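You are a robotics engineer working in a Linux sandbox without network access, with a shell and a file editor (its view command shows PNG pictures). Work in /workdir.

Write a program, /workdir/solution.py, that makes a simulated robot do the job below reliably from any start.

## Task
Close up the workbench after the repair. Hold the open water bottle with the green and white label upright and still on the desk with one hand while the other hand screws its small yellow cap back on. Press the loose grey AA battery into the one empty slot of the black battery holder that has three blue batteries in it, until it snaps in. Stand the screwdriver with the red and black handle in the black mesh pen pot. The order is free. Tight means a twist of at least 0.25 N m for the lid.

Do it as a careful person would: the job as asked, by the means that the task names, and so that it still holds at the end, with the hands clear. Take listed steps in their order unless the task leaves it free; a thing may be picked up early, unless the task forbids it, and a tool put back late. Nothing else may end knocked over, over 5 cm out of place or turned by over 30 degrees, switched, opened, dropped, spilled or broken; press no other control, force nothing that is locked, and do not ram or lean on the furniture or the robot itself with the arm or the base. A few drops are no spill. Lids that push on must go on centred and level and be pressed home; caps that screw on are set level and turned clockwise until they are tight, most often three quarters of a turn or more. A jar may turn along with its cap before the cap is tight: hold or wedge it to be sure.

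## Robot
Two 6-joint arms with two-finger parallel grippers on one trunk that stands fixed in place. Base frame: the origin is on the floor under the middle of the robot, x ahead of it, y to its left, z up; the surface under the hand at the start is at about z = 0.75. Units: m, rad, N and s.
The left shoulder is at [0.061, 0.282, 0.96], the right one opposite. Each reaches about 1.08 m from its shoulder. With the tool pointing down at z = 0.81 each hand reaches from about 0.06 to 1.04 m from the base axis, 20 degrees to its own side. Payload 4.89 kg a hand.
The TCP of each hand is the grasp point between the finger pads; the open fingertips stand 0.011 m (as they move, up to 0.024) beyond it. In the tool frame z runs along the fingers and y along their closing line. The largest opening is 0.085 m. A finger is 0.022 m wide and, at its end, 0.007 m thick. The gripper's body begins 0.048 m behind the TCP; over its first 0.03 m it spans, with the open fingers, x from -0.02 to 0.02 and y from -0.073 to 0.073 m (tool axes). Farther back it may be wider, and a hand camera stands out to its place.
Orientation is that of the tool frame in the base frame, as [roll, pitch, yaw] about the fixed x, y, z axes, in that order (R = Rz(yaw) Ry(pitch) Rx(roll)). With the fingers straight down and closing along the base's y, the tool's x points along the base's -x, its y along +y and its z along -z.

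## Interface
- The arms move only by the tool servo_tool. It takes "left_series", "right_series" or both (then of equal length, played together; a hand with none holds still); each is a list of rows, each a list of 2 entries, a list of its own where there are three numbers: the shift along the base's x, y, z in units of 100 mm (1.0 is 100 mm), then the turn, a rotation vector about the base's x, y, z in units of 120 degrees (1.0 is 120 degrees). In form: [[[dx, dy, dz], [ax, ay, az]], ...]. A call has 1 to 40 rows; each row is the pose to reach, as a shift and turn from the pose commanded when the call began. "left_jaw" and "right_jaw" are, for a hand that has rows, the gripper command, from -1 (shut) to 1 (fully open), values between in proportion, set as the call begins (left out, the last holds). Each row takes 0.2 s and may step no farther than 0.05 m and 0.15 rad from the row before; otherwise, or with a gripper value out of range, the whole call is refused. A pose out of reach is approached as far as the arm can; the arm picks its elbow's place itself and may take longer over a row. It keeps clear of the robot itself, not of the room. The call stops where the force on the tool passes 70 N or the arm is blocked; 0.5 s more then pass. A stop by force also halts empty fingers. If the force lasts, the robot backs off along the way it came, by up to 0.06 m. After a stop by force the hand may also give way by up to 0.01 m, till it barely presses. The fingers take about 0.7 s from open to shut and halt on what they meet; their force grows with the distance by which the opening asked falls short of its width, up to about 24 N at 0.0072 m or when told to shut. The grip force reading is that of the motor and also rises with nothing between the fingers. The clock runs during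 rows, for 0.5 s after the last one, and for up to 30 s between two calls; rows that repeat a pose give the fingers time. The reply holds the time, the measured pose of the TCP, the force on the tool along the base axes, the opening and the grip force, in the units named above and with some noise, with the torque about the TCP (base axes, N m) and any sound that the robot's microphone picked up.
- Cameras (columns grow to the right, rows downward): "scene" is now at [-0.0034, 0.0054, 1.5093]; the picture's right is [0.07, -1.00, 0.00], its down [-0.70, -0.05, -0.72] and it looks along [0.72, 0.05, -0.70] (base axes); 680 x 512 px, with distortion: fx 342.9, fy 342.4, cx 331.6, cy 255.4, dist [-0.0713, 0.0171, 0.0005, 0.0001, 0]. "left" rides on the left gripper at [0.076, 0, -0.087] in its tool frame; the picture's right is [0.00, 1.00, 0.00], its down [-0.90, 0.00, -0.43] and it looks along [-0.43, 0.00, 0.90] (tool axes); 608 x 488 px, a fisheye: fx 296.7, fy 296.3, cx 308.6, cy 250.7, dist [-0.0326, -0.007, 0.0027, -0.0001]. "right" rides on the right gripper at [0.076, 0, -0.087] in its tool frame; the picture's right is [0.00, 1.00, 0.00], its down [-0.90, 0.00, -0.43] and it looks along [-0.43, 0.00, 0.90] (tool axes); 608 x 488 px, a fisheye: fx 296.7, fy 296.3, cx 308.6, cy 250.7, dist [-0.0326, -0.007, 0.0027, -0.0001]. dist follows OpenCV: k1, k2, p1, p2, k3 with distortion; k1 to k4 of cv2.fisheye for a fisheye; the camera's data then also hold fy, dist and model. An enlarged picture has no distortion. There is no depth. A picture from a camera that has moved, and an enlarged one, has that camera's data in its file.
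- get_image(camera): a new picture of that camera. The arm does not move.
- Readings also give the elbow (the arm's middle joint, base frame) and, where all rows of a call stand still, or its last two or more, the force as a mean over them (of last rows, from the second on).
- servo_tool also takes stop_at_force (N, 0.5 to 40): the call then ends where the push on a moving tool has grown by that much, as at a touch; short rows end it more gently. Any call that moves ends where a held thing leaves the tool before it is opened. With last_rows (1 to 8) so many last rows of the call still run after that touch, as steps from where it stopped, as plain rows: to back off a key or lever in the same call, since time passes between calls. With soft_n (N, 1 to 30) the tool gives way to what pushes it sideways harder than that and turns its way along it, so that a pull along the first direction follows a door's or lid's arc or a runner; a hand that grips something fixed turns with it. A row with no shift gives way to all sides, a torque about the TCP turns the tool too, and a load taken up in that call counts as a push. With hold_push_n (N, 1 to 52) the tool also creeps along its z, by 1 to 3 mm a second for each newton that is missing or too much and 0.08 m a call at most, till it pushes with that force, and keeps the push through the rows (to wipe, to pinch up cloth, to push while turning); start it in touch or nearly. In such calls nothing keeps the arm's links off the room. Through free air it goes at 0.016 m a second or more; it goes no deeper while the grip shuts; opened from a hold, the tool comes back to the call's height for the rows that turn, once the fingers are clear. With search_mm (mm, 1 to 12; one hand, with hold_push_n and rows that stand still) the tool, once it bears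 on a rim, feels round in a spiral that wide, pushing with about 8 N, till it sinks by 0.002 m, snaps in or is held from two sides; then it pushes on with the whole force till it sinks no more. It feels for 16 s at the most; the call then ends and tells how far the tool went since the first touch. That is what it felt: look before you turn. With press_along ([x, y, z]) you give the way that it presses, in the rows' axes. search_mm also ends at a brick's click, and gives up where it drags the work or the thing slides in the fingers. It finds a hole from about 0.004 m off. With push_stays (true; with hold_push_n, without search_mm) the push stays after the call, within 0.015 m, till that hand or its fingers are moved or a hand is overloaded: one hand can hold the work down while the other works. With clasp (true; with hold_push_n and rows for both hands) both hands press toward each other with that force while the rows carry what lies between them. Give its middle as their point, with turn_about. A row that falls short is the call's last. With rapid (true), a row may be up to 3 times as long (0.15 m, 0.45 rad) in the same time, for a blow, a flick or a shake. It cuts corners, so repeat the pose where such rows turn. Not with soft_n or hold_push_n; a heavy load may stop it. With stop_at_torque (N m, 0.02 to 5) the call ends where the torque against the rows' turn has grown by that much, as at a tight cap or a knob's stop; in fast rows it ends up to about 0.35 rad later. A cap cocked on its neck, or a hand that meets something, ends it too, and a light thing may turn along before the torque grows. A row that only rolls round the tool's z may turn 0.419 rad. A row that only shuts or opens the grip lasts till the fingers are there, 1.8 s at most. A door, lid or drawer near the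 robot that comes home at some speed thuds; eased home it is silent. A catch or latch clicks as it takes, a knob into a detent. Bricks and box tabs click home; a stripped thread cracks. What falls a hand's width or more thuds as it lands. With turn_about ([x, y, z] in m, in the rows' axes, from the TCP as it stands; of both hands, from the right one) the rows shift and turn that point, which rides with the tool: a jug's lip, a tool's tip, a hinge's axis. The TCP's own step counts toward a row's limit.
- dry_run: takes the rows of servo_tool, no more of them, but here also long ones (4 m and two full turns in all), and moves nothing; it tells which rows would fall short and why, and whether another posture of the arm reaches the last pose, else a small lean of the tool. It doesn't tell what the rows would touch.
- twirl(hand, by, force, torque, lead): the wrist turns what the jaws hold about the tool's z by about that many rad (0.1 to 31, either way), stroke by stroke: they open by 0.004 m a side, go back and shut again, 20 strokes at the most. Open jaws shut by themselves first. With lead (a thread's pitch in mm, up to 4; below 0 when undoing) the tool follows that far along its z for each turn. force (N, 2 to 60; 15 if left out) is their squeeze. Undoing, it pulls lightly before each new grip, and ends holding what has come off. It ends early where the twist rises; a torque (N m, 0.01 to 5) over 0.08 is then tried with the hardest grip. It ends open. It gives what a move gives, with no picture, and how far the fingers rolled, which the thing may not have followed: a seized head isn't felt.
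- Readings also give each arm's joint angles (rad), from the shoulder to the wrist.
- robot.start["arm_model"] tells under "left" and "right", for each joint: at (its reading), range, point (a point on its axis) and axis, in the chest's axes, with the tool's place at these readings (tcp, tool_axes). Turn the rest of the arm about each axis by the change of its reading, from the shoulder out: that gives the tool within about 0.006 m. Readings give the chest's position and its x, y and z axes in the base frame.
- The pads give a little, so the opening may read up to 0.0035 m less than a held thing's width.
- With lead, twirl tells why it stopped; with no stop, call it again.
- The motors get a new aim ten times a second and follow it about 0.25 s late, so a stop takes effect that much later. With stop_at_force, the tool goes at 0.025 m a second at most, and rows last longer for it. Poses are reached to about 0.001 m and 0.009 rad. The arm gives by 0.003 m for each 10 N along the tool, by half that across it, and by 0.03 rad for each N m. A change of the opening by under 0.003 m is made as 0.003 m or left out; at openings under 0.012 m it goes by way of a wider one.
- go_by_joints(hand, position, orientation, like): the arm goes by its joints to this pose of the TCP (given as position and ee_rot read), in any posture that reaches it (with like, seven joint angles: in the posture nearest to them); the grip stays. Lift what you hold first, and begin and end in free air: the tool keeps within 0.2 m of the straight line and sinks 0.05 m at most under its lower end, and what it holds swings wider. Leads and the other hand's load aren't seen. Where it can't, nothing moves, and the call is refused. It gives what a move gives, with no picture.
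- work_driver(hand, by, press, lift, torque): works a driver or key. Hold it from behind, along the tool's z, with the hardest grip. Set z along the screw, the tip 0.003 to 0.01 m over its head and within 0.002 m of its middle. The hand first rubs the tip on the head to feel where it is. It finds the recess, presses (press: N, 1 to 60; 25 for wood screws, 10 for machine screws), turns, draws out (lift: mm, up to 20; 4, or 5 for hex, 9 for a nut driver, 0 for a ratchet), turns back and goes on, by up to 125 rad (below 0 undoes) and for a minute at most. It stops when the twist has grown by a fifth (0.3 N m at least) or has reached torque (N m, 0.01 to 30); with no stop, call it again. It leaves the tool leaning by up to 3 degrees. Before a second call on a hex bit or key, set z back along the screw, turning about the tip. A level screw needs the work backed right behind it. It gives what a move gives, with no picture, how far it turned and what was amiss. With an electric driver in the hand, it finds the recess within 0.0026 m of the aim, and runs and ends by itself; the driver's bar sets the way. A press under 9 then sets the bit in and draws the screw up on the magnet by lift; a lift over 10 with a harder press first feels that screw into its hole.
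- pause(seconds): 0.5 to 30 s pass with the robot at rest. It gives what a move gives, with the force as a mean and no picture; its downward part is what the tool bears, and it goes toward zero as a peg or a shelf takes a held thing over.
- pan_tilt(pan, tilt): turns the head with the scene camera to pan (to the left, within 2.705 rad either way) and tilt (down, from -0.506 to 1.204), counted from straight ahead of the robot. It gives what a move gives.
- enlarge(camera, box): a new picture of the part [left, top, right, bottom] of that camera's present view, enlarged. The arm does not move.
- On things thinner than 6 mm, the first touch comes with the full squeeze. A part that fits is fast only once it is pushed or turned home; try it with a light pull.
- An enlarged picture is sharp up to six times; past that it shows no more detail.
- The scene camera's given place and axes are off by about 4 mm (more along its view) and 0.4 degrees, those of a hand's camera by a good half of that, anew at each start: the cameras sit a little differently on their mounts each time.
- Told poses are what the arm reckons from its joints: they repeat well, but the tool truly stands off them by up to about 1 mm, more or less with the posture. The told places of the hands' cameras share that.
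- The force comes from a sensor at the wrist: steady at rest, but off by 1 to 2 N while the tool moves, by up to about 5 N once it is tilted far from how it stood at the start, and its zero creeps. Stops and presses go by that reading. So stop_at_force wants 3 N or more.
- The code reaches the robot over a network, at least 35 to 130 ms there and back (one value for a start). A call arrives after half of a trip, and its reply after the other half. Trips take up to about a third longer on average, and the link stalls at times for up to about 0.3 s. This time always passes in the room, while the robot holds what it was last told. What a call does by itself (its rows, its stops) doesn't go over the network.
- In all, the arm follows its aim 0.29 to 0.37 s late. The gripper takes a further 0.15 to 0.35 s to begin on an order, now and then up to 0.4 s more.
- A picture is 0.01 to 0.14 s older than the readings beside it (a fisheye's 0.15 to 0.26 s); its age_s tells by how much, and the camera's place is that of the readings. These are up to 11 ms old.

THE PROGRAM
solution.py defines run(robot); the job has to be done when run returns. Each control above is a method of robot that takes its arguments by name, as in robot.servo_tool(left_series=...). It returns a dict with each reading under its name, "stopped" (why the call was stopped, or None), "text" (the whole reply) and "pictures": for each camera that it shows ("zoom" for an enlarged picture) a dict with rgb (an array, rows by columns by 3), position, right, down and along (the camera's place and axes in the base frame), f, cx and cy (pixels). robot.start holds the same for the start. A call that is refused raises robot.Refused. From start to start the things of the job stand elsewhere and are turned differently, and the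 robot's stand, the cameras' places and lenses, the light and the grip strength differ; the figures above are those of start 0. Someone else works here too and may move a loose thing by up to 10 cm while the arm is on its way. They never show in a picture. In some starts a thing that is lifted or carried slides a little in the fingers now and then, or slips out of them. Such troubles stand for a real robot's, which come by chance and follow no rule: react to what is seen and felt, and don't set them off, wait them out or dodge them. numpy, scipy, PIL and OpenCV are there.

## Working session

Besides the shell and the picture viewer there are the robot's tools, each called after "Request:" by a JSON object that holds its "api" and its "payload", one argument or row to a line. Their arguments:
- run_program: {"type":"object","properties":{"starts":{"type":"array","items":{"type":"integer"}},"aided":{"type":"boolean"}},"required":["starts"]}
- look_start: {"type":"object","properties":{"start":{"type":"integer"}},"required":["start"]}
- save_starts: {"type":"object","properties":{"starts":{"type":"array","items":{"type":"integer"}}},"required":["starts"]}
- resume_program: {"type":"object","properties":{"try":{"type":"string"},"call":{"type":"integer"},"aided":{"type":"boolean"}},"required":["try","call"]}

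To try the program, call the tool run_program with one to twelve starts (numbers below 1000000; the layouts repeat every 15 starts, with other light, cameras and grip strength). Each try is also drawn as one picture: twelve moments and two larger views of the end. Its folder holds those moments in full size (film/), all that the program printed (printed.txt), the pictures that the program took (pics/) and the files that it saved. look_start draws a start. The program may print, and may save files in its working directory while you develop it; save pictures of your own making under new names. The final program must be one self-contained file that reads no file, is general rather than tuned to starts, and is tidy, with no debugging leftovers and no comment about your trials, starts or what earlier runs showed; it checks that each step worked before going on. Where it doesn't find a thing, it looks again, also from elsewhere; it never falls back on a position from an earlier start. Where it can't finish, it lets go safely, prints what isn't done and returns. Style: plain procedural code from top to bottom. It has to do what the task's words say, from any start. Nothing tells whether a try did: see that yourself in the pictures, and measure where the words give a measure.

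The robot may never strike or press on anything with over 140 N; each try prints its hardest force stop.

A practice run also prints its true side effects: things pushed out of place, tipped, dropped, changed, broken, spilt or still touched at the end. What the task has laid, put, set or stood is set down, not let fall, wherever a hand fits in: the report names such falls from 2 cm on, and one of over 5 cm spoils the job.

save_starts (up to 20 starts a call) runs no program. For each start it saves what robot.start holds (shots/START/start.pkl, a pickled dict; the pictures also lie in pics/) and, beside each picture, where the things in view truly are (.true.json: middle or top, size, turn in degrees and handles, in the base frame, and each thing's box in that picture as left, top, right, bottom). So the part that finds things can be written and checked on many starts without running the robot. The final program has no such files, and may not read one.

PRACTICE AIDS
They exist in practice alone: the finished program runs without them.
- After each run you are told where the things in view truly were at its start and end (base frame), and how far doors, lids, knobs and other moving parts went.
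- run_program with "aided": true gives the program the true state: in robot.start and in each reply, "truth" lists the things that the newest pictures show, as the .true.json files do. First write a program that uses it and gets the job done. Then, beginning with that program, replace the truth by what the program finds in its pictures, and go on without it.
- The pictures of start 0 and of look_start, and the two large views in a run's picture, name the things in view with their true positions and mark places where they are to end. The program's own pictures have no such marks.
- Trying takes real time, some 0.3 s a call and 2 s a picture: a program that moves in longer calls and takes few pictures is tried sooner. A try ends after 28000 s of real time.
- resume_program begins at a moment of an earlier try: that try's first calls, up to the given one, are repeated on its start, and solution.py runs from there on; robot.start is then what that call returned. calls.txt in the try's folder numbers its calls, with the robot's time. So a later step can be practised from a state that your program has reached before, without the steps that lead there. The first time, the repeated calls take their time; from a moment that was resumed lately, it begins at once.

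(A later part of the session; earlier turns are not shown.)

View /tmp/m1.png

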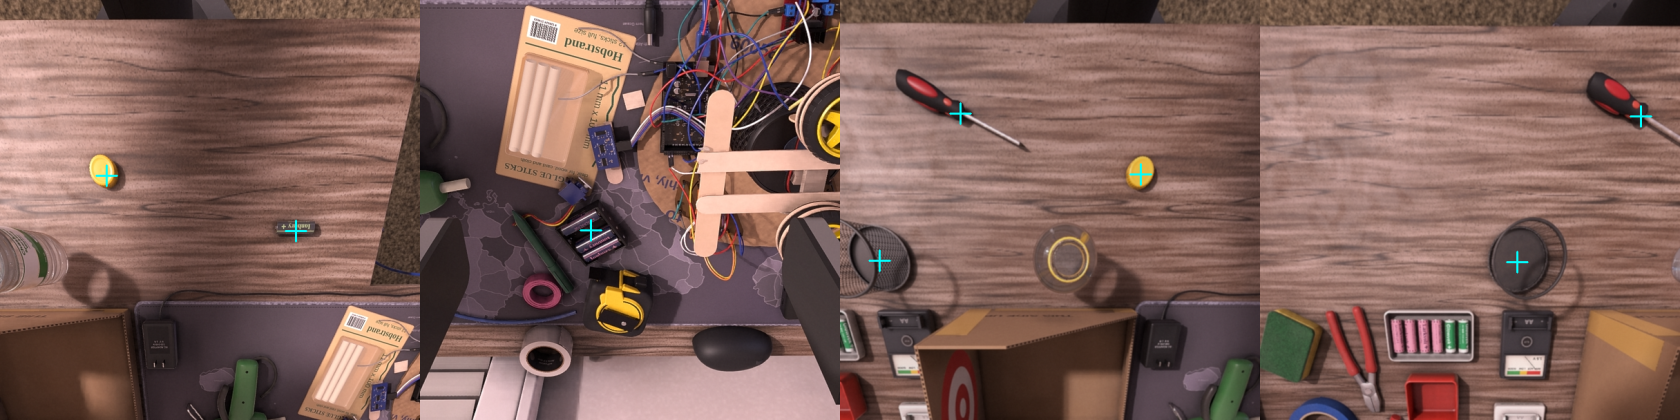

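```bash
cd /workdir && cat dev/p1_base.py
```

```text
"""Close up the workbench: cap the bottle, fit the battery, stand the screwdriver in the pot."""

import cv2
import numpy as np
from scipy.optimize import least_squares
from scipy.spatial.transform import Rotation

# ---------------------------------------------------------------- sizes (m) and state

HANDS = ("left", "right")
SIDE = {"left": 1.0, "right": -1.0}
OTHER = {"left": "right", "right": "left"}
UP = np.array([0.0, 0.0, 1.0])
FULL_OPENING = 0.085
JOINT_LOW = np.array([-2.967, -1.658, 0.035, -1.152, 0.0, -3.054])
JOINT_HIGH = np.array([2.967, 1.955, 2.862, 4.765, 2.967, 3.054])

BOTTLE_RADIUS, BOTTLE_HEIGHT = 0.032, 0.213
CAP_RADIUS, CAP_HEIGHT = 0.016, 0.013
CELL_RADIUS, CELL_LENGTH = 0.0072, 0.050
HOLDER_HEIGHT, SLOT_PITCH = 0.020, 0.0149
POT_RADIUS, POT_HEIGHT = 0.040, 0.098
DRIVER_LENGTH, HANDLE_RADIUS = 0.144, 0.0095
CLUTTER_HEIGHT = 0.21

state = {}   # the robot, its latest reading, the desk's height and the cameras' corrections
things = {}  # where each thing of the job was last seen: its middle "at" and, if long, its "axis"


def require(condition, complaint):
    if not condition:
        raise RuntimeError(complaint)


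# ---------------------------------------------------------------- geometry


def vec(*values):
    return np.array(values, float)


def unit(v):
    return v / np.linalg.norm(v)


def heading(angle):
    return vec(np.cos(angle), np.sin(angle), 0.0)


def bearing(v):
    return np.arctan2(v[1], v[0])


def level_distance(a, b):
    return np.linalg.norm((a - b)[:2])


def at_height(point, height):
    """The point over or under the given one that lies this high above the desk."""
    return vec(point[0], point[1], state["desk"] + height)


def turn(axis, angle):
    return Rotation.from_rotvec(axis * angle).as_matrix()


def tool_frame(camera_side, lean=0.0):
    """Fingers down with the camera toward a bearing; a positive lean lifts the camera's side."""
    x = heading(camera_side) * np.cos(lean) + UP * np.sin(lean)
    z = heading(camera_side) * np.sin(lean) - UP * np.cos(lean)
    return np.column_stack([x, np.cross(z, x), z])


def finger_reach(opening):
    """How far the fingertips stand beyond the TCP; the linkage pushes them out as it shuts."""
    return 0.024 - 0.92 * (0.057 - np.sqrt(0.057 ** 2 - (opening / 2 - 0.005) ** 2))


# ---------------------------------------------------------------- the arms and their clearance


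def arm_posture(hand, p, frame):
    """The six joint angles and the corners of the arm at a pose, or None out of reach."""
    s, along = SIDE[hand], frame[:, 2]
    shoulder = vec(0.06, 0.42 * s, 0.96)
    wrist = p - 0.242 * along
    spread = level_distance(wrist, shoulder)
    if spread < 0.14:
        return None
    swing = bearing(wrist - shoulder) + s * np.arcsin(0.134 / spread)
    ahead, across = heading(swing), heading(swing + np.pi / 2)
    pitch = np.arctan2(-along @ ahead, -along[2])
    link = ahead * np.cos(pitch) - UP * np.sin(pitch)
    fore = wrist - 0.1 * link + 0.134 * s * across
    out, rise = (fore - shoulder) @ ahead, fore[2] - shoulder[2]
    fold = (out ** 2 + rise ** 2 - 0.425 ** 2 - 0.392 ** 2) / (2 * 0.425 * 0.392)
    if abs(fold) > 1:
        return None
    bend = np.arccos(fold)
    lift = np.arctan2(out, rise) - np.arctan2(0.392 * np.sin(bend), 0.425 + 0.392 * np.cos(bend))
    joints = vec(-s * swing, lift, bend, lift + bend - pitch,
                 np.arccos(np.clip(-s * along @ across, -1, 1)),
                 np.arctan2(-s * link @ frame[:, 1], -link @ frame[:, 0]))
    elbow = shoulder + 0.425 * (ahead * np.sin(lift) + UP * np.cos(lift))
    inward = -0.135 * s * across
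    return joints, [shoulder, shoulder + inward, elbow + inward, elbow, fore, fore + inward, wrist]


def frame_of(hand, joints):
    """The tool's orientation at these joint angles."""
    s = SIDE[hand]
    return (turn(UP, -s * joints[0]) @ turn(vec(0, 1, 0), joints[1] + joints[2] - joints[3])
            @ turn(vec(s, 0, 0), joints[4] - np.pi / 2) @ turn(UP, s * joints[5]) @ tool_frame(np.pi))


def hand_balls(p, frame, opening):
    """The fingers (first four rows), gripper, camera and wrist as rows of x, y, z and radius."""
    half = opening / 2
    balls = [[x, s * (half + 0.003), finger_reach(opening) - 0.007, 0.007]
             for s in (1, -1) for x in (0.005, -0.005)]
    for s in (1, -1):
        balls += [[0, s * (half + 0.008), -0.008, 0.014], [0, s * (half + 0.014), -0.030, 0.020],
                  [0, s * (0.036 + 0.4 * half), -0.052, 0.020], [0, s * (0.046 + 0.2 * half), -0.070, 0.020],
                  [0, s * 0.018, -0.078, 0.030]]
    balls += [[0, 0, z, 0.041] for z in np.arange(-0.105, -0.27, -0.026)]
    balls += [[0.082, 0, -0.101, 0.026], [0.055, 0, -0.120, 0.016]]
    balls = np.array(balls, float)
    balls[:, :3] = p + balls[:, :3] @ frame.T
    return balls


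def arm_balls(corners):
    """The links between the corners as rows of x, y, z and radius, from the shoulder out."""
    links = zip(corners, corners[1:], (0.06, 0.052, 0.057, 0.041, 0.043, 0.043), (3, 10, 3, 11, 4, 3))
    return np.vstack([np.c_[np.linspace(a, b, count), np.full(count, radius)] for a, b, radius, count in links])


def body_balls(hand, p, frame, opening):
    return np.vstack([hand_balls(p, frame, opening), arm_balls(arm_posture(hand, p, frame)[1])])


def posts(ignore):
    """The loose things on the desk as upright cylinders: rows of x, y, radius and height."""
    shapes = {"bottle": [(0, 0.033, 0.15), (0, 0.027, 0.175), (0, 0.019, 0.219)],
              "pot": [(0, 0.042, 0.10)], "cap": [(0, 0.017, 0.014)],
              "battery": [(along, 0.009, 0.015) for along in (-0.018, -0.006, 0.006, 0.018)],
              "screwdriver": [(along, 0.012, 0.02) for along in np.linspace(-0.063, 0.063, 8)]}
    rows = []
    for name, thing in things.items():
        if name in shapes and name not in ignore:
            for along, radius, height in shapes[name]:
                middle = thing["at"] + along * thing.get("axis", UP)
                rows.append([middle[0], middle[1], radius, height + thing.get("sticks_out", 0.0)])
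    return np.array(rows).reshape(-1, 4)


def gap_to_posts(balls, cylinders):
    out = np.linalg.norm(balls[:, None, :2] - cylinders[:, :2], axis=2) - cylinders[:, 2]
    over = balls[:, None, 2] - state["desk"] - cylinders[:, 3]
    gaps = np.hypot(np.maximum(out, 0), np.maximum(over, 0)) + np.minimum(np.maximum(out, over), 0)
    return np.min(gaps - balls[:, 3:], initial=1.0)


def gap_between(balls, others):
    return np.min(np.linalg.norm(balls[:, None, :3] - others[:, :3], axis=2) - balls[:, 3:] - others[:, 3])


def surroundings(hand, ignore=(), clutter=True):
    """What a hand has to keep clear of: the loose things, the clutter behind them, the other arm."""
    other = OTHER[hand]
    return {"posts": posts(ignore), "back": state["back"] if clutter else np.inf,
            "other": body_balls(other, *pose(other), reading(other, "opening"))}


def clearance(hand, p, frame, opening, around, load=()):
    """The least room (m) that the arm has at a pose; closeness to a joint's limit counts as little room."""
    posture = arm_posture(hand, p, frame)
    if posture is None:
        return -1.0
    joints, corners = posture
    gripper, arm = hand_balls(p, frame, opening), arm_balls(corners)
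    carried = np.array([[*(p + frame @ ball[:3]), ball[3]] for ball in load]).reshape(-1, 4)
    outer = np.vstack([gripper, arm[16:], carried])
    over_desk = outer[:, 2] - state["desk"]
    before, above = around["back"] - outer[:, 0], over_desk - CLUTTER_HEIGHT
    to_clutter = np.hypot(np.maximum(before, 0), np.maximum(above, 0)) + np.minimum(np.maximum(before, above), 0)
    stand = np.maximum(outer[:, 0] - 0.18, over_desk - 0.06)
    pedestal = np.array([[*corners[0][:2], 0.065, corners[0][2] + 0.06 - state["desk"]]])
    return min(0.25 * np.min(np.minimum(joints - JOINT_LOW, JOINT_HIGH - joints) - [0, 0, 0.03, 0.03, 0.2, 0.03]),
               gap_to_posts(outer, around["posts"]),
               np.min(to_clutter - outer[:, 3]),
               np.min(stand - outer[:, 3]),
               np.min(gripper[14:, 2] - gripper[14:, 3]) - state["desk"],
               np.min(arm[:, 2] - arm[:, 3]) - state["desk"],
               gap_to_posts(np.vstack([gripper, arm[24:]]), pedestal),
               gap_between(np.vstack([gripper, arm[28:]]), arm[:10]),
               gap_between(gripper[:14], arm[16:27]),
               gap_between(gripper[-2:], arm[16:27]),
               gap_between(np.vstack([gripper, arm]), around["other"]))


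# ---------------------------------------------------------------- moving


def command(name, **arguments):
    reply = getattr(state["robot"], name)(**arguments)
    if "left_position" in reply:
        state["reading"] = reply
    return reply


def reading(hand, name):
    return np.array(state["reading"][hand + "_" + name], float)


def pose(hand):
    return reading(hand, "position"), Rotation.from_euler("xyz", reading(hand, "ee_rot")).as_matrix()


def play(hand, poses, **options):
    """Send poses as rows, in as many calls as it takes; the last reply tells of a stop."""
    for first in range(0, len(poses), 28):
        p0, frame0 = pose(hand)
        rows = [[((p - p0) / 0.1).tolist(),
                 (Rotation.from_matrix(frame @ frame0.T).as_rotvec() / np.radians(120)).tolist()]
                for p, frame in poses[first:first + 28]]
        reply = command("servo_tool", **{hand + "_series": rows}, **options)
        if reply["stopped"]:
            break
    return reply


def straight(start, end, step):
    """Poses along the line between two poses, the end included."""
    spin = Rotation.from_matrix(end[1] @ start[1].T).as_rotvec()
    count = int(max(np.linalg.norm(end[0] - start[0]) / step, np.linalg.norm(spin) / 0.08)) + 1
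    return [(start[0] + (end[0] - start[0]) * k / count, turn(spin, k / count) @ start[1])
            for k in range(1, count + 1)]


def sweep(hand, start, end, step):
    """Like straight, but the tool turns the way round that its joints allow."""
    postures = arm_posture(hand, *start), arm_posture(hand, *end)
    if None in postures:
        return None
    first, change = postures[0][0], postures[1][0] - postures[0][0]
    spin = abs(change[0]) + abs(change[1] + change[2] - change[3]) + abs(change[4]) + abs(change[5])
    count = int(max(np.linalg.norm(end[0] - start[0]) / step, spin / 0.1)) + 1
    return [(start[0] + (end[0] - start[0]) * k / count, frame_of(hand, first + change * k / count))
            for k in range(1, count + 1)]


def move(hand, p, frame=None, step=0.02):
    """Go straight to a pose, and fail if something stops the arm."""
    end = (p, pose(hand)[1] if frame is None else frame)
    reply = play(hand, straight(pose(hand), end, step) + [end])
    require(not reply["stopped"], f"the {hand} hand was stopped: {reply['stopped']}")


def settle(hand, p, frame):
    """Go straight to a pose and trim away what the arm falls short of it."""
    for _ in range(3):
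        move(hand, p, frame, step=0.012)
        here, facing = pose(hand)
        if np.linalg.norm(here - p) < 0.0006 and Rotation.from_matrix(facing @ frame.T).magnitude() < 0.008:
            break


def feel_towards(hand, p, force=4.0, step=0.002, frame=None):
    """Creep toward a point; True if the hand touched something on the way."""
    end = (p, pose(hand)[1] if frame is None else frame)
    return bool(play(hand, straight(pose(hand), end, step), stop_at_force=force)["stopped"])


def hold_still(hand, rows=3, **options):
    return command("servo_tool", **{hand + "_series": [[[0, 0, 0], [0, 0, 0]]] * rows}, **options)


def set_jaw(hand, opening):
    """Ask for an opening; gives the one that the fingers reach."""
    hold_still(hand, 2, **{hand + "_jaw": float(np.clip(2 * opening / FULL_OPENING - 1, -1, 1))})
    return float(reading(hand, "opening"))


def home_pose(hand):
    return vec(0.46, 0.36 * SIDE[hand], state["desk"] + 0.40), tool_frame(np.pi)


def route(hand, start, end, opening, around, load=(), step=0.03):
    """The lowest way between two poses that leaves enough room: its least room and its poses."""
    ends = [clearance(hand, *place, opening, around, load) for place in (start, end)]
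    wanted = min(0.025, min(ends) - 0.003)
    best = (-np.inf, None)
    for by_home in (False, True):
        for height in (-np.inf, 0.10, 0.16, 0.22, 0.28, 0.34, 0.40):
            raised = [(vec(p[0], p[1], max(p[2], state["desk"] + height)), frame) for p, frame in (start, end)]
            stops = [start, raised[0]] + [home_pose(hand)] * by_home + [raised[1], end]
            legs = [sweep(hand, a, b, step) for a, b in zip(stops, stops[1:]) if b[0] is not a[0]]
            if None in legs:
                continue
            poses = [place for leg in legs for place in leg]
            postures = [arm_posture(hand, *place) for place in [start] + poses]
            if None in postures or np.abs(np.diff([joints for joints, _ in postures], axis=0)).max() > 0.6:
                continue
            room = min(clearance(hand, *place, opening, around, load) for place in poses)
            if room >= wanted:
                return max(room, 0.0), poses
            if room > best[0]:
                best = (room, poses)
    return best


def travel(hand, p, frame, ignore=(), clutter=True, load=(), step=0.03):
    """Go to a pose round or over whatever stands in the way."""
    room, poses = route(hand, pose(hand), (p, frame), float(reading(hand, "opening")),
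                        surroundings(hand, ignore, clutter), load, step)
    require(room >= 0, f"the {hand} hand has no clear way")
    reply = play(hand, poses + poses[-1:])
    require(not reply["stopped"], f"the {hand} hand was stopped: {reply['stopped']}")
    require(np.linalg.norm(pose(hand)[0] - p) < 0.01, f"the {hand} hand fell short")


def go_home(hand):
    travel(hand, *home_pose(hand))
```

```bash
cd /workdir && cat dev/p2_cam.py dev/p3_see.py; cat /tmp/o2.txt | head -60
```

```text
# ---------------------------------------------------------------- cameras

LENS_PLACE = vec(0.076, 0.0, -0.087)
LENS_AXES = np.array([[0.0, 1.0, 0.0], [-0.9022, 0.0, -0.4311], [-0.4311, 0.0, 0.9022]]).T


def view_of(picture, camera):
    """An enlarged picture with its camera's place and axes, corrected for the mount."""
    mount = state["mount"][camera]
    axes = np.column_stack([picture["right"], picture["down"], picture["along"]])
    return {"rgb": np.asarray(picture["rgb"]), "camera": camera,
            "eye": np.array(picture["position"]) + axes @ mount[:3], "axes": axes @ turn(mount[3:], 1.0),
            "f": vec(picture["f"], picture.get("fy", picture["f"])), "centre": vec(picture["cx"], picture["cy"])}


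def project(view, points):
    local = (points - view["eye"]) @ view["axes"]
    return local[..., :2] / np.maximum(local[..., 2:], 1e-3) * view["f"] + view["centre"]


def rays(view, pixels):
    flat = (pixels - view["centre"]) / view["f"]
    return np.concatenate([flat, np.ones_like(flat[..., :1])], axis=-1) @ view["axes"].T


def on_level(view, pixels, z):
    """Where the rays through these pixels meet a level plane."""
    way = rays(view, pixels)
    return view["eye"] + way * (z - view["eye"][2]) / np.minimum(way[..., 2:], -1e-3)


def enlarged(camera, middle, half):
    height, width = state["robot"].start["pictures"][camera]["rgb"].shape[:2]
    half = int(np.clip(half, 30, height / 2 - 1))
    u, v = int(np.clip(middle[0], half, width - half)), int(np.clip(middle[1], half, height - half))
    reply = command("enlarge", camera=camera, box=[u - half, v - half, u + half, v + half])
    return view_of(reply["pictures"]["zoom"], camera)


def hand_view(hand, point, radius):
    """An enlarged picture, from where the hand is, of a ball round a point."""
    p, frame = pose(hand)
    lens = state["robot"].start["pictures"][hand]
    local = (frame.T @ (point - p) - LENS_PLACE) @ LENS_AXES
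    off_axis = np.arctan2(np.linalg.norm(local[:2]), local[2])
    middle = vec(lens["cx"], lens["cy"]) + lens["f"] * off_axis * unit(local[:2] + 1e-9)
    return enlarged(hand, middle, lens["f"] * np.arctan(radius / np.linalg.norm(local)))


def head_view(point, radius):
    """Turn the head to a point and take an enlarged picture of a ball round it."""
    lens = state["robot"].start["pictures"]["scene"]
    way = point - np.array(lens["position"])
    dip = np.arctan2(-way[2], np.linalg.norm(way[:2]))
    tilt = min(dip, 1.2)
    command("pan_tilt", pan=float(bearing(way)), tilt=float(tilt))
    middle = vec(lens["cx"], lens["cy"] + lens["f"] * np.tan(dip - tilt))
    return enlarged("scene", middle, lens["f"] * radius / np.linalg.norm(way))


# ---------------------------------------------------------------- finding things in a picture


def ramp(values, zero, one):
    return np.clip((values - zero) / (one - zero), 0, 1)


def colours(view):
    """Maps of how much each pixel has of the colours that tell the things apart."""
    if "colours" not in view:
        logs = np.log(cv2.GaussianBlur(view["rgb"].astype(np.float32), (0, 0), 0.8) + 6)
        a, b = logs[..., 0] - logs[..., 1], logs[..., 2] - logs[..., 1]
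        green = ramp(-(a + b) / 2, -0.05, 0.08) * ramp(a, 0.28, 0.16)
        red = ramp(a, 0.5, 0.8) * ramp(b, -0.45, -0.25)
        plain = ramp(a, 0.5, 0.4) * ramp(b, -0.36, -0.26) * ramp(b, 0.2, 0.12)
        view["colours"] = {
            "yellow": ramp(b, -0.3, -0.65) * ramp(a, 0.65, 0.5) * ramp(a, -0.2, -0.05),
            "red": red, "green": green, "blue": ramp(b + np.maximum(a - 0.25, 0), 0.0, 0.45),
            "plain": plain, "wood": plain * ramp(a - b, 0.1, 0.22),
            "pale": np.maximum(plain * ramp(a - b, 0.4, 0.25), green),
            "grey": np.maximum(ramp(a - b, 0.6, 0.0), 0.8 * green),
            "dark": ramp(logs[..., 1], 5.5, 2.5)}
    return view["colours"]


def sample(view, image, points):
    """An image's values where these points show; NaN outside the picture."""
    pixels = project(view, points).astype(np.float32).reshape(len(points), -1, 2)
    return cv2.remap(image, pixels, None, cv2.INTER_LINEAR, borderValue=np.nan).reshape(points.shape[:-1])


def level_map(view, image, middle, count, pitch, height):
    """An image laid flat on a level plane, count cells to each side of a point: rows along y, columns along x."""
    middle = at_height(middle, height)
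    steps = np.arange(-count, count + 1) * pitch
    xs, ys = np.meshgrid(middle[0] + steps, middle[1] + steps)
    blur = 0.35 * pitch * view["f"][0] / np.linalg.norm(middle - view["eye"])
    return sample(view, cv2.GaussianBlur(image, (0, 0), blur), np.dstack([xs, ys, np.full_like(xs, middle[2])]))


def ring(inner, outer):
    return lambda u, v: np.clip(np.minimum(np.hypot(u, v) - inner, outer - np.hypot(u, v)), -9, 9)


def boxes(*limits):
    return lambda u, v: np.max([np.min([u - u0, u1 - u, v - v0, v1 - v], axis=0) for u0, u1, v0, v1 in limits], axis=0)


# What each thing looks like, in mm along its axis (u) and to the left of it (v). Each mark is
# a colour, a height over the desk, where it is, where it is not, and the least contrast that counts.
BLUE_CELLS = [(-24.5, 24.5, v - 6.5, v + 6.5) for v in (14.9, -14.9, -29.8)]
MARKS = {
    "cap": [("yellow", 7, ring(-9, 17.5), ring(19, 28), 0.3), ("plain", 3, ring(23, 34), ring(-9, 14), 0.3)],
    "bottle": [("yellow", 200, ring(13.3, 16), ring(17.5, 24), 0.15), ("yellow", 200, ring(13.3, 16), ring(-9, 8), 0.15),
               ("pale", 90, ring(-9, 30), None, 0.2)],
    "pot": [("grey", 4, ring(-9, 38), ring(42, 48), 0.1), ("dark", 96, ring(38.3, 40.5), ring(42, 45), 0.03),
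            ("pale", 4, ring(-9, 36), None, 0.2)],
    "screwdriver": [("red", 15, boxes((-55, -18, -7, 7)), boxes((-85, -60, -9, 9), (-2, 20, -9, 9)), 0.1),
                    ("dark", 10, boxes((-70, -15, -9.5, 9.5), (-15, 4, -7, 7)),
                     boxes((-70, 4, 12, 17), (-70, 4, -17, -12), (-83, -73, -9, 9), (6, 16, -9, 9)), 0.06),
                    ("grey", 9, boxes((8, 70, -1.5, 1.5)), boxes((8, 70, 3, 6), (8, 70, -6, -3)), 0.06)],
    "battery": [("green", 11, boxes((-24, 24, -7, 7)), boxes((-34, 34, 9, 15), (-34, 34, -15, -9)), 0.05),
                ("grey", 7, boxes((-24, 24, -7.2, 7.2)), boxes((-24, 24, 7.6, 13), (-24, 24, -13, -7.6)), 0.08),
                ("grey", 13, boxes((14, 24.5, -4, 4), (-24.5, -14, -4, 4)),
                 boxes((24.5, 32, -4, 4), (-32, -24.5, -4, 4)), 0.08),
                ("plain", 0, ring(30, 40), None, 0.2)],
    "holder": [("blue", 16, boxes(*BLUE_CELLS[:2]), boxes((-24, 24, -7, 7)), 0.15),
               ("blue", 16, boxes(*BLUE_CELLS[::2]), boxes((-24, 24, -42, -38), (-24, 24, 23, 27)), 0.15),
               ("blue", 18, boxes(*BLUE_CELLS), boxes((24.5, 29, -36, 21), (-29, -24.5, -36, 21)), 0.15),
               ("plain", 16, boxes((-24, 24, -6, 6)), None, 0.2)]}
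SPAN = {"cap": 0.035, "bottle": 0.031, "pot": 0.049, "screwdriver": 0.087, "battery": 0.041, "holder": 0.05}
TURNS = {"screwdriver": 360, "battery": 180, "holder": 360}


def mean_and_spread(flat, area):
    kernel = (area / area.sum()).astype(np.float32)
    mean = cv2.filter2D(flat, -1, kernel)
    return mean, np.maximum(cv2.filter2D(flat ** 2, -1, kernel) - mean ** 2, 0)


def matches(view, name, middle, reach, pitch, angles, count=1):
    """The best fits (0 to 1) of a thing's marks within reach of a point, each with its place and angle."""
    cells, border = int(reach / pitch), int(SPAN[name] / pitch) + 1
    flats = [level_map(view, colours(view)[colour], middle, cells + border, pitch, height / 1000)
             for colour, height, *_ in MARKS[name]]
    in_view = cv2.blur(np.isfinite(flats[0]).astype(np.float32), (border + 1, border + 1)) > 0.99
    flats = np.nan_to_num(flats)
    xs, ys = np.meshgrid(*[np.arange(-border, border + 1) * pitch * 1000] * 2)
    fits = np.array([in_view] * len(angles), np.float32)
    for fit, angle in zip(fits, angles):
        u, v = xs * np.cos(angle) + ys * np.sin(angle), ys * np.cos(angle) - xs * np.sin(angle)
        for flat, (_, _, inside, outside, least) in zip(flats, MARKS[name]):
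            (high, spread), (low, other) = [mean_and_spread(flat, ramp(shape(u, v), -500 * pitch, 500 * pitch))
                                            if shape else (0, 0) for shape in (inside, outside)]
            fit *= np.maximum(high - low, 0) / np.sqrt((high - low) ** 2 + 2 * (spread + other) + least ** 2)
    fits = fits[:, border:-border, border:-border]
    best, found = fits.max(axis=0), []
    for _ in range(count):
        _, peak, _, (column, row) = cv2.minMaxLoc(best)
        found.append((peak, middle + pitch * vec(column - cells, row - cells, 0), angles[fits[:, row, column].argmax()]))
        cv2.circle(best, (column, row), int(0.02 / pitch), 0, -1)
    return found


def detect(view, name, middle, reach):
    """The best find of a thing within reach of a point: how sure it is, and its place and axis."""
    turns = name in TURNS
    found = matches(view, name, middle, reach, 0.0022 if turns else 0.0015, np.radians(np.arange(0, TURNS.get(name, 1), 10)), 4)
    for pitch, spread in ((0.001, 2.5), (0.0004, 0.8)):
        found = [matches(view, name, at, 4.5 * pitch, pitch, angle + np.radians(spread * np.arange(-2 * turns, 2 * turns + 1)))[0]
                 for fit, at, angle in found if fit >= 0.3 * found[0][0]]
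        found = [max(found, key=lambda find: find[0])]
    sure, at, angle = found[0]
    height = {"cap": CAP_HEIGHT / 2, "battery": CELL_RADIUS, "screwdriver": HANDLE_RADIUS, "holder": 0.012}
    return sure, {"at": at_height(at, height.get(name, 0.0)), "axis": heading(angle) if turns else UP}
screwdriver near 1.6s 4 hits 0.39:0.41 8.39:0.45 9.39:0.51 1.39:0.53 med 0.48 err med 2.5 max 3.5 ang 2 | false  | miss 
screwdriver wide 2.2s 4 hits 0.38:0.48 8.38:0.61 9.38:0.64 1.38:0.72 med 0.63 err med 2.4 max 4.4 ang 2 | false  | miss 
screwdriver survey 3.2s 8 hits 17.1:0.32 25.0:0.33 25.1:0.33 22.1:0.34 med 0.36 err med 6.1 max 9.8 ang 3 | false 20.0b:0.24 17.5b:0.24 20.5b:0.23 | miss 17.0
screwdriver tour 3.2s 2 hits 25.20:0.45 25.22:0.55 med 0.50 err med 3.6 max 3.6 ang 1 | false 18.21b:0.16 17.22b:0.16 17.23b:0.16 | miss 17.22 18.20 18.22 19.20 19.22 20.20 20.22 22.20 28.20 28.22
holder near 0.9s 9 hits 9.27:0.35 7.27:0.36 8.27:0.37 1.27:0.39 med 0.50 err med 1.5 max 3.0 ang 0 | false  | miss 
holder wide 1.5s 5 hits 7.26:0.32 1.26:0.33 9.26:0.34 8.26:0.35 med 0.34 err med 0.6 max 1.8 ang 1 | false  | miss 
holder survey 3.6s 0 hits  med 0.00 err med 0.0 max 0.0 ang 0 | false 28.0b:0.25 28.5b:0.25 18.5b:0.24 | miss 17.3 18.3 19.3 20.2 20.3 22.2 22.3 25.3 28.2 28.3
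holder tour 3.4s 1 hits 19.14:0.11 med 0.11 err med 2.0 max 2.0 ang 1 | false 20.22b:0.26 22.22b:0.26 19.22b:0.26 | miss 17.14 18.14 19.12 20.12 20.14 22.12 22.14 25.12 25.14 28.12 28.14
```

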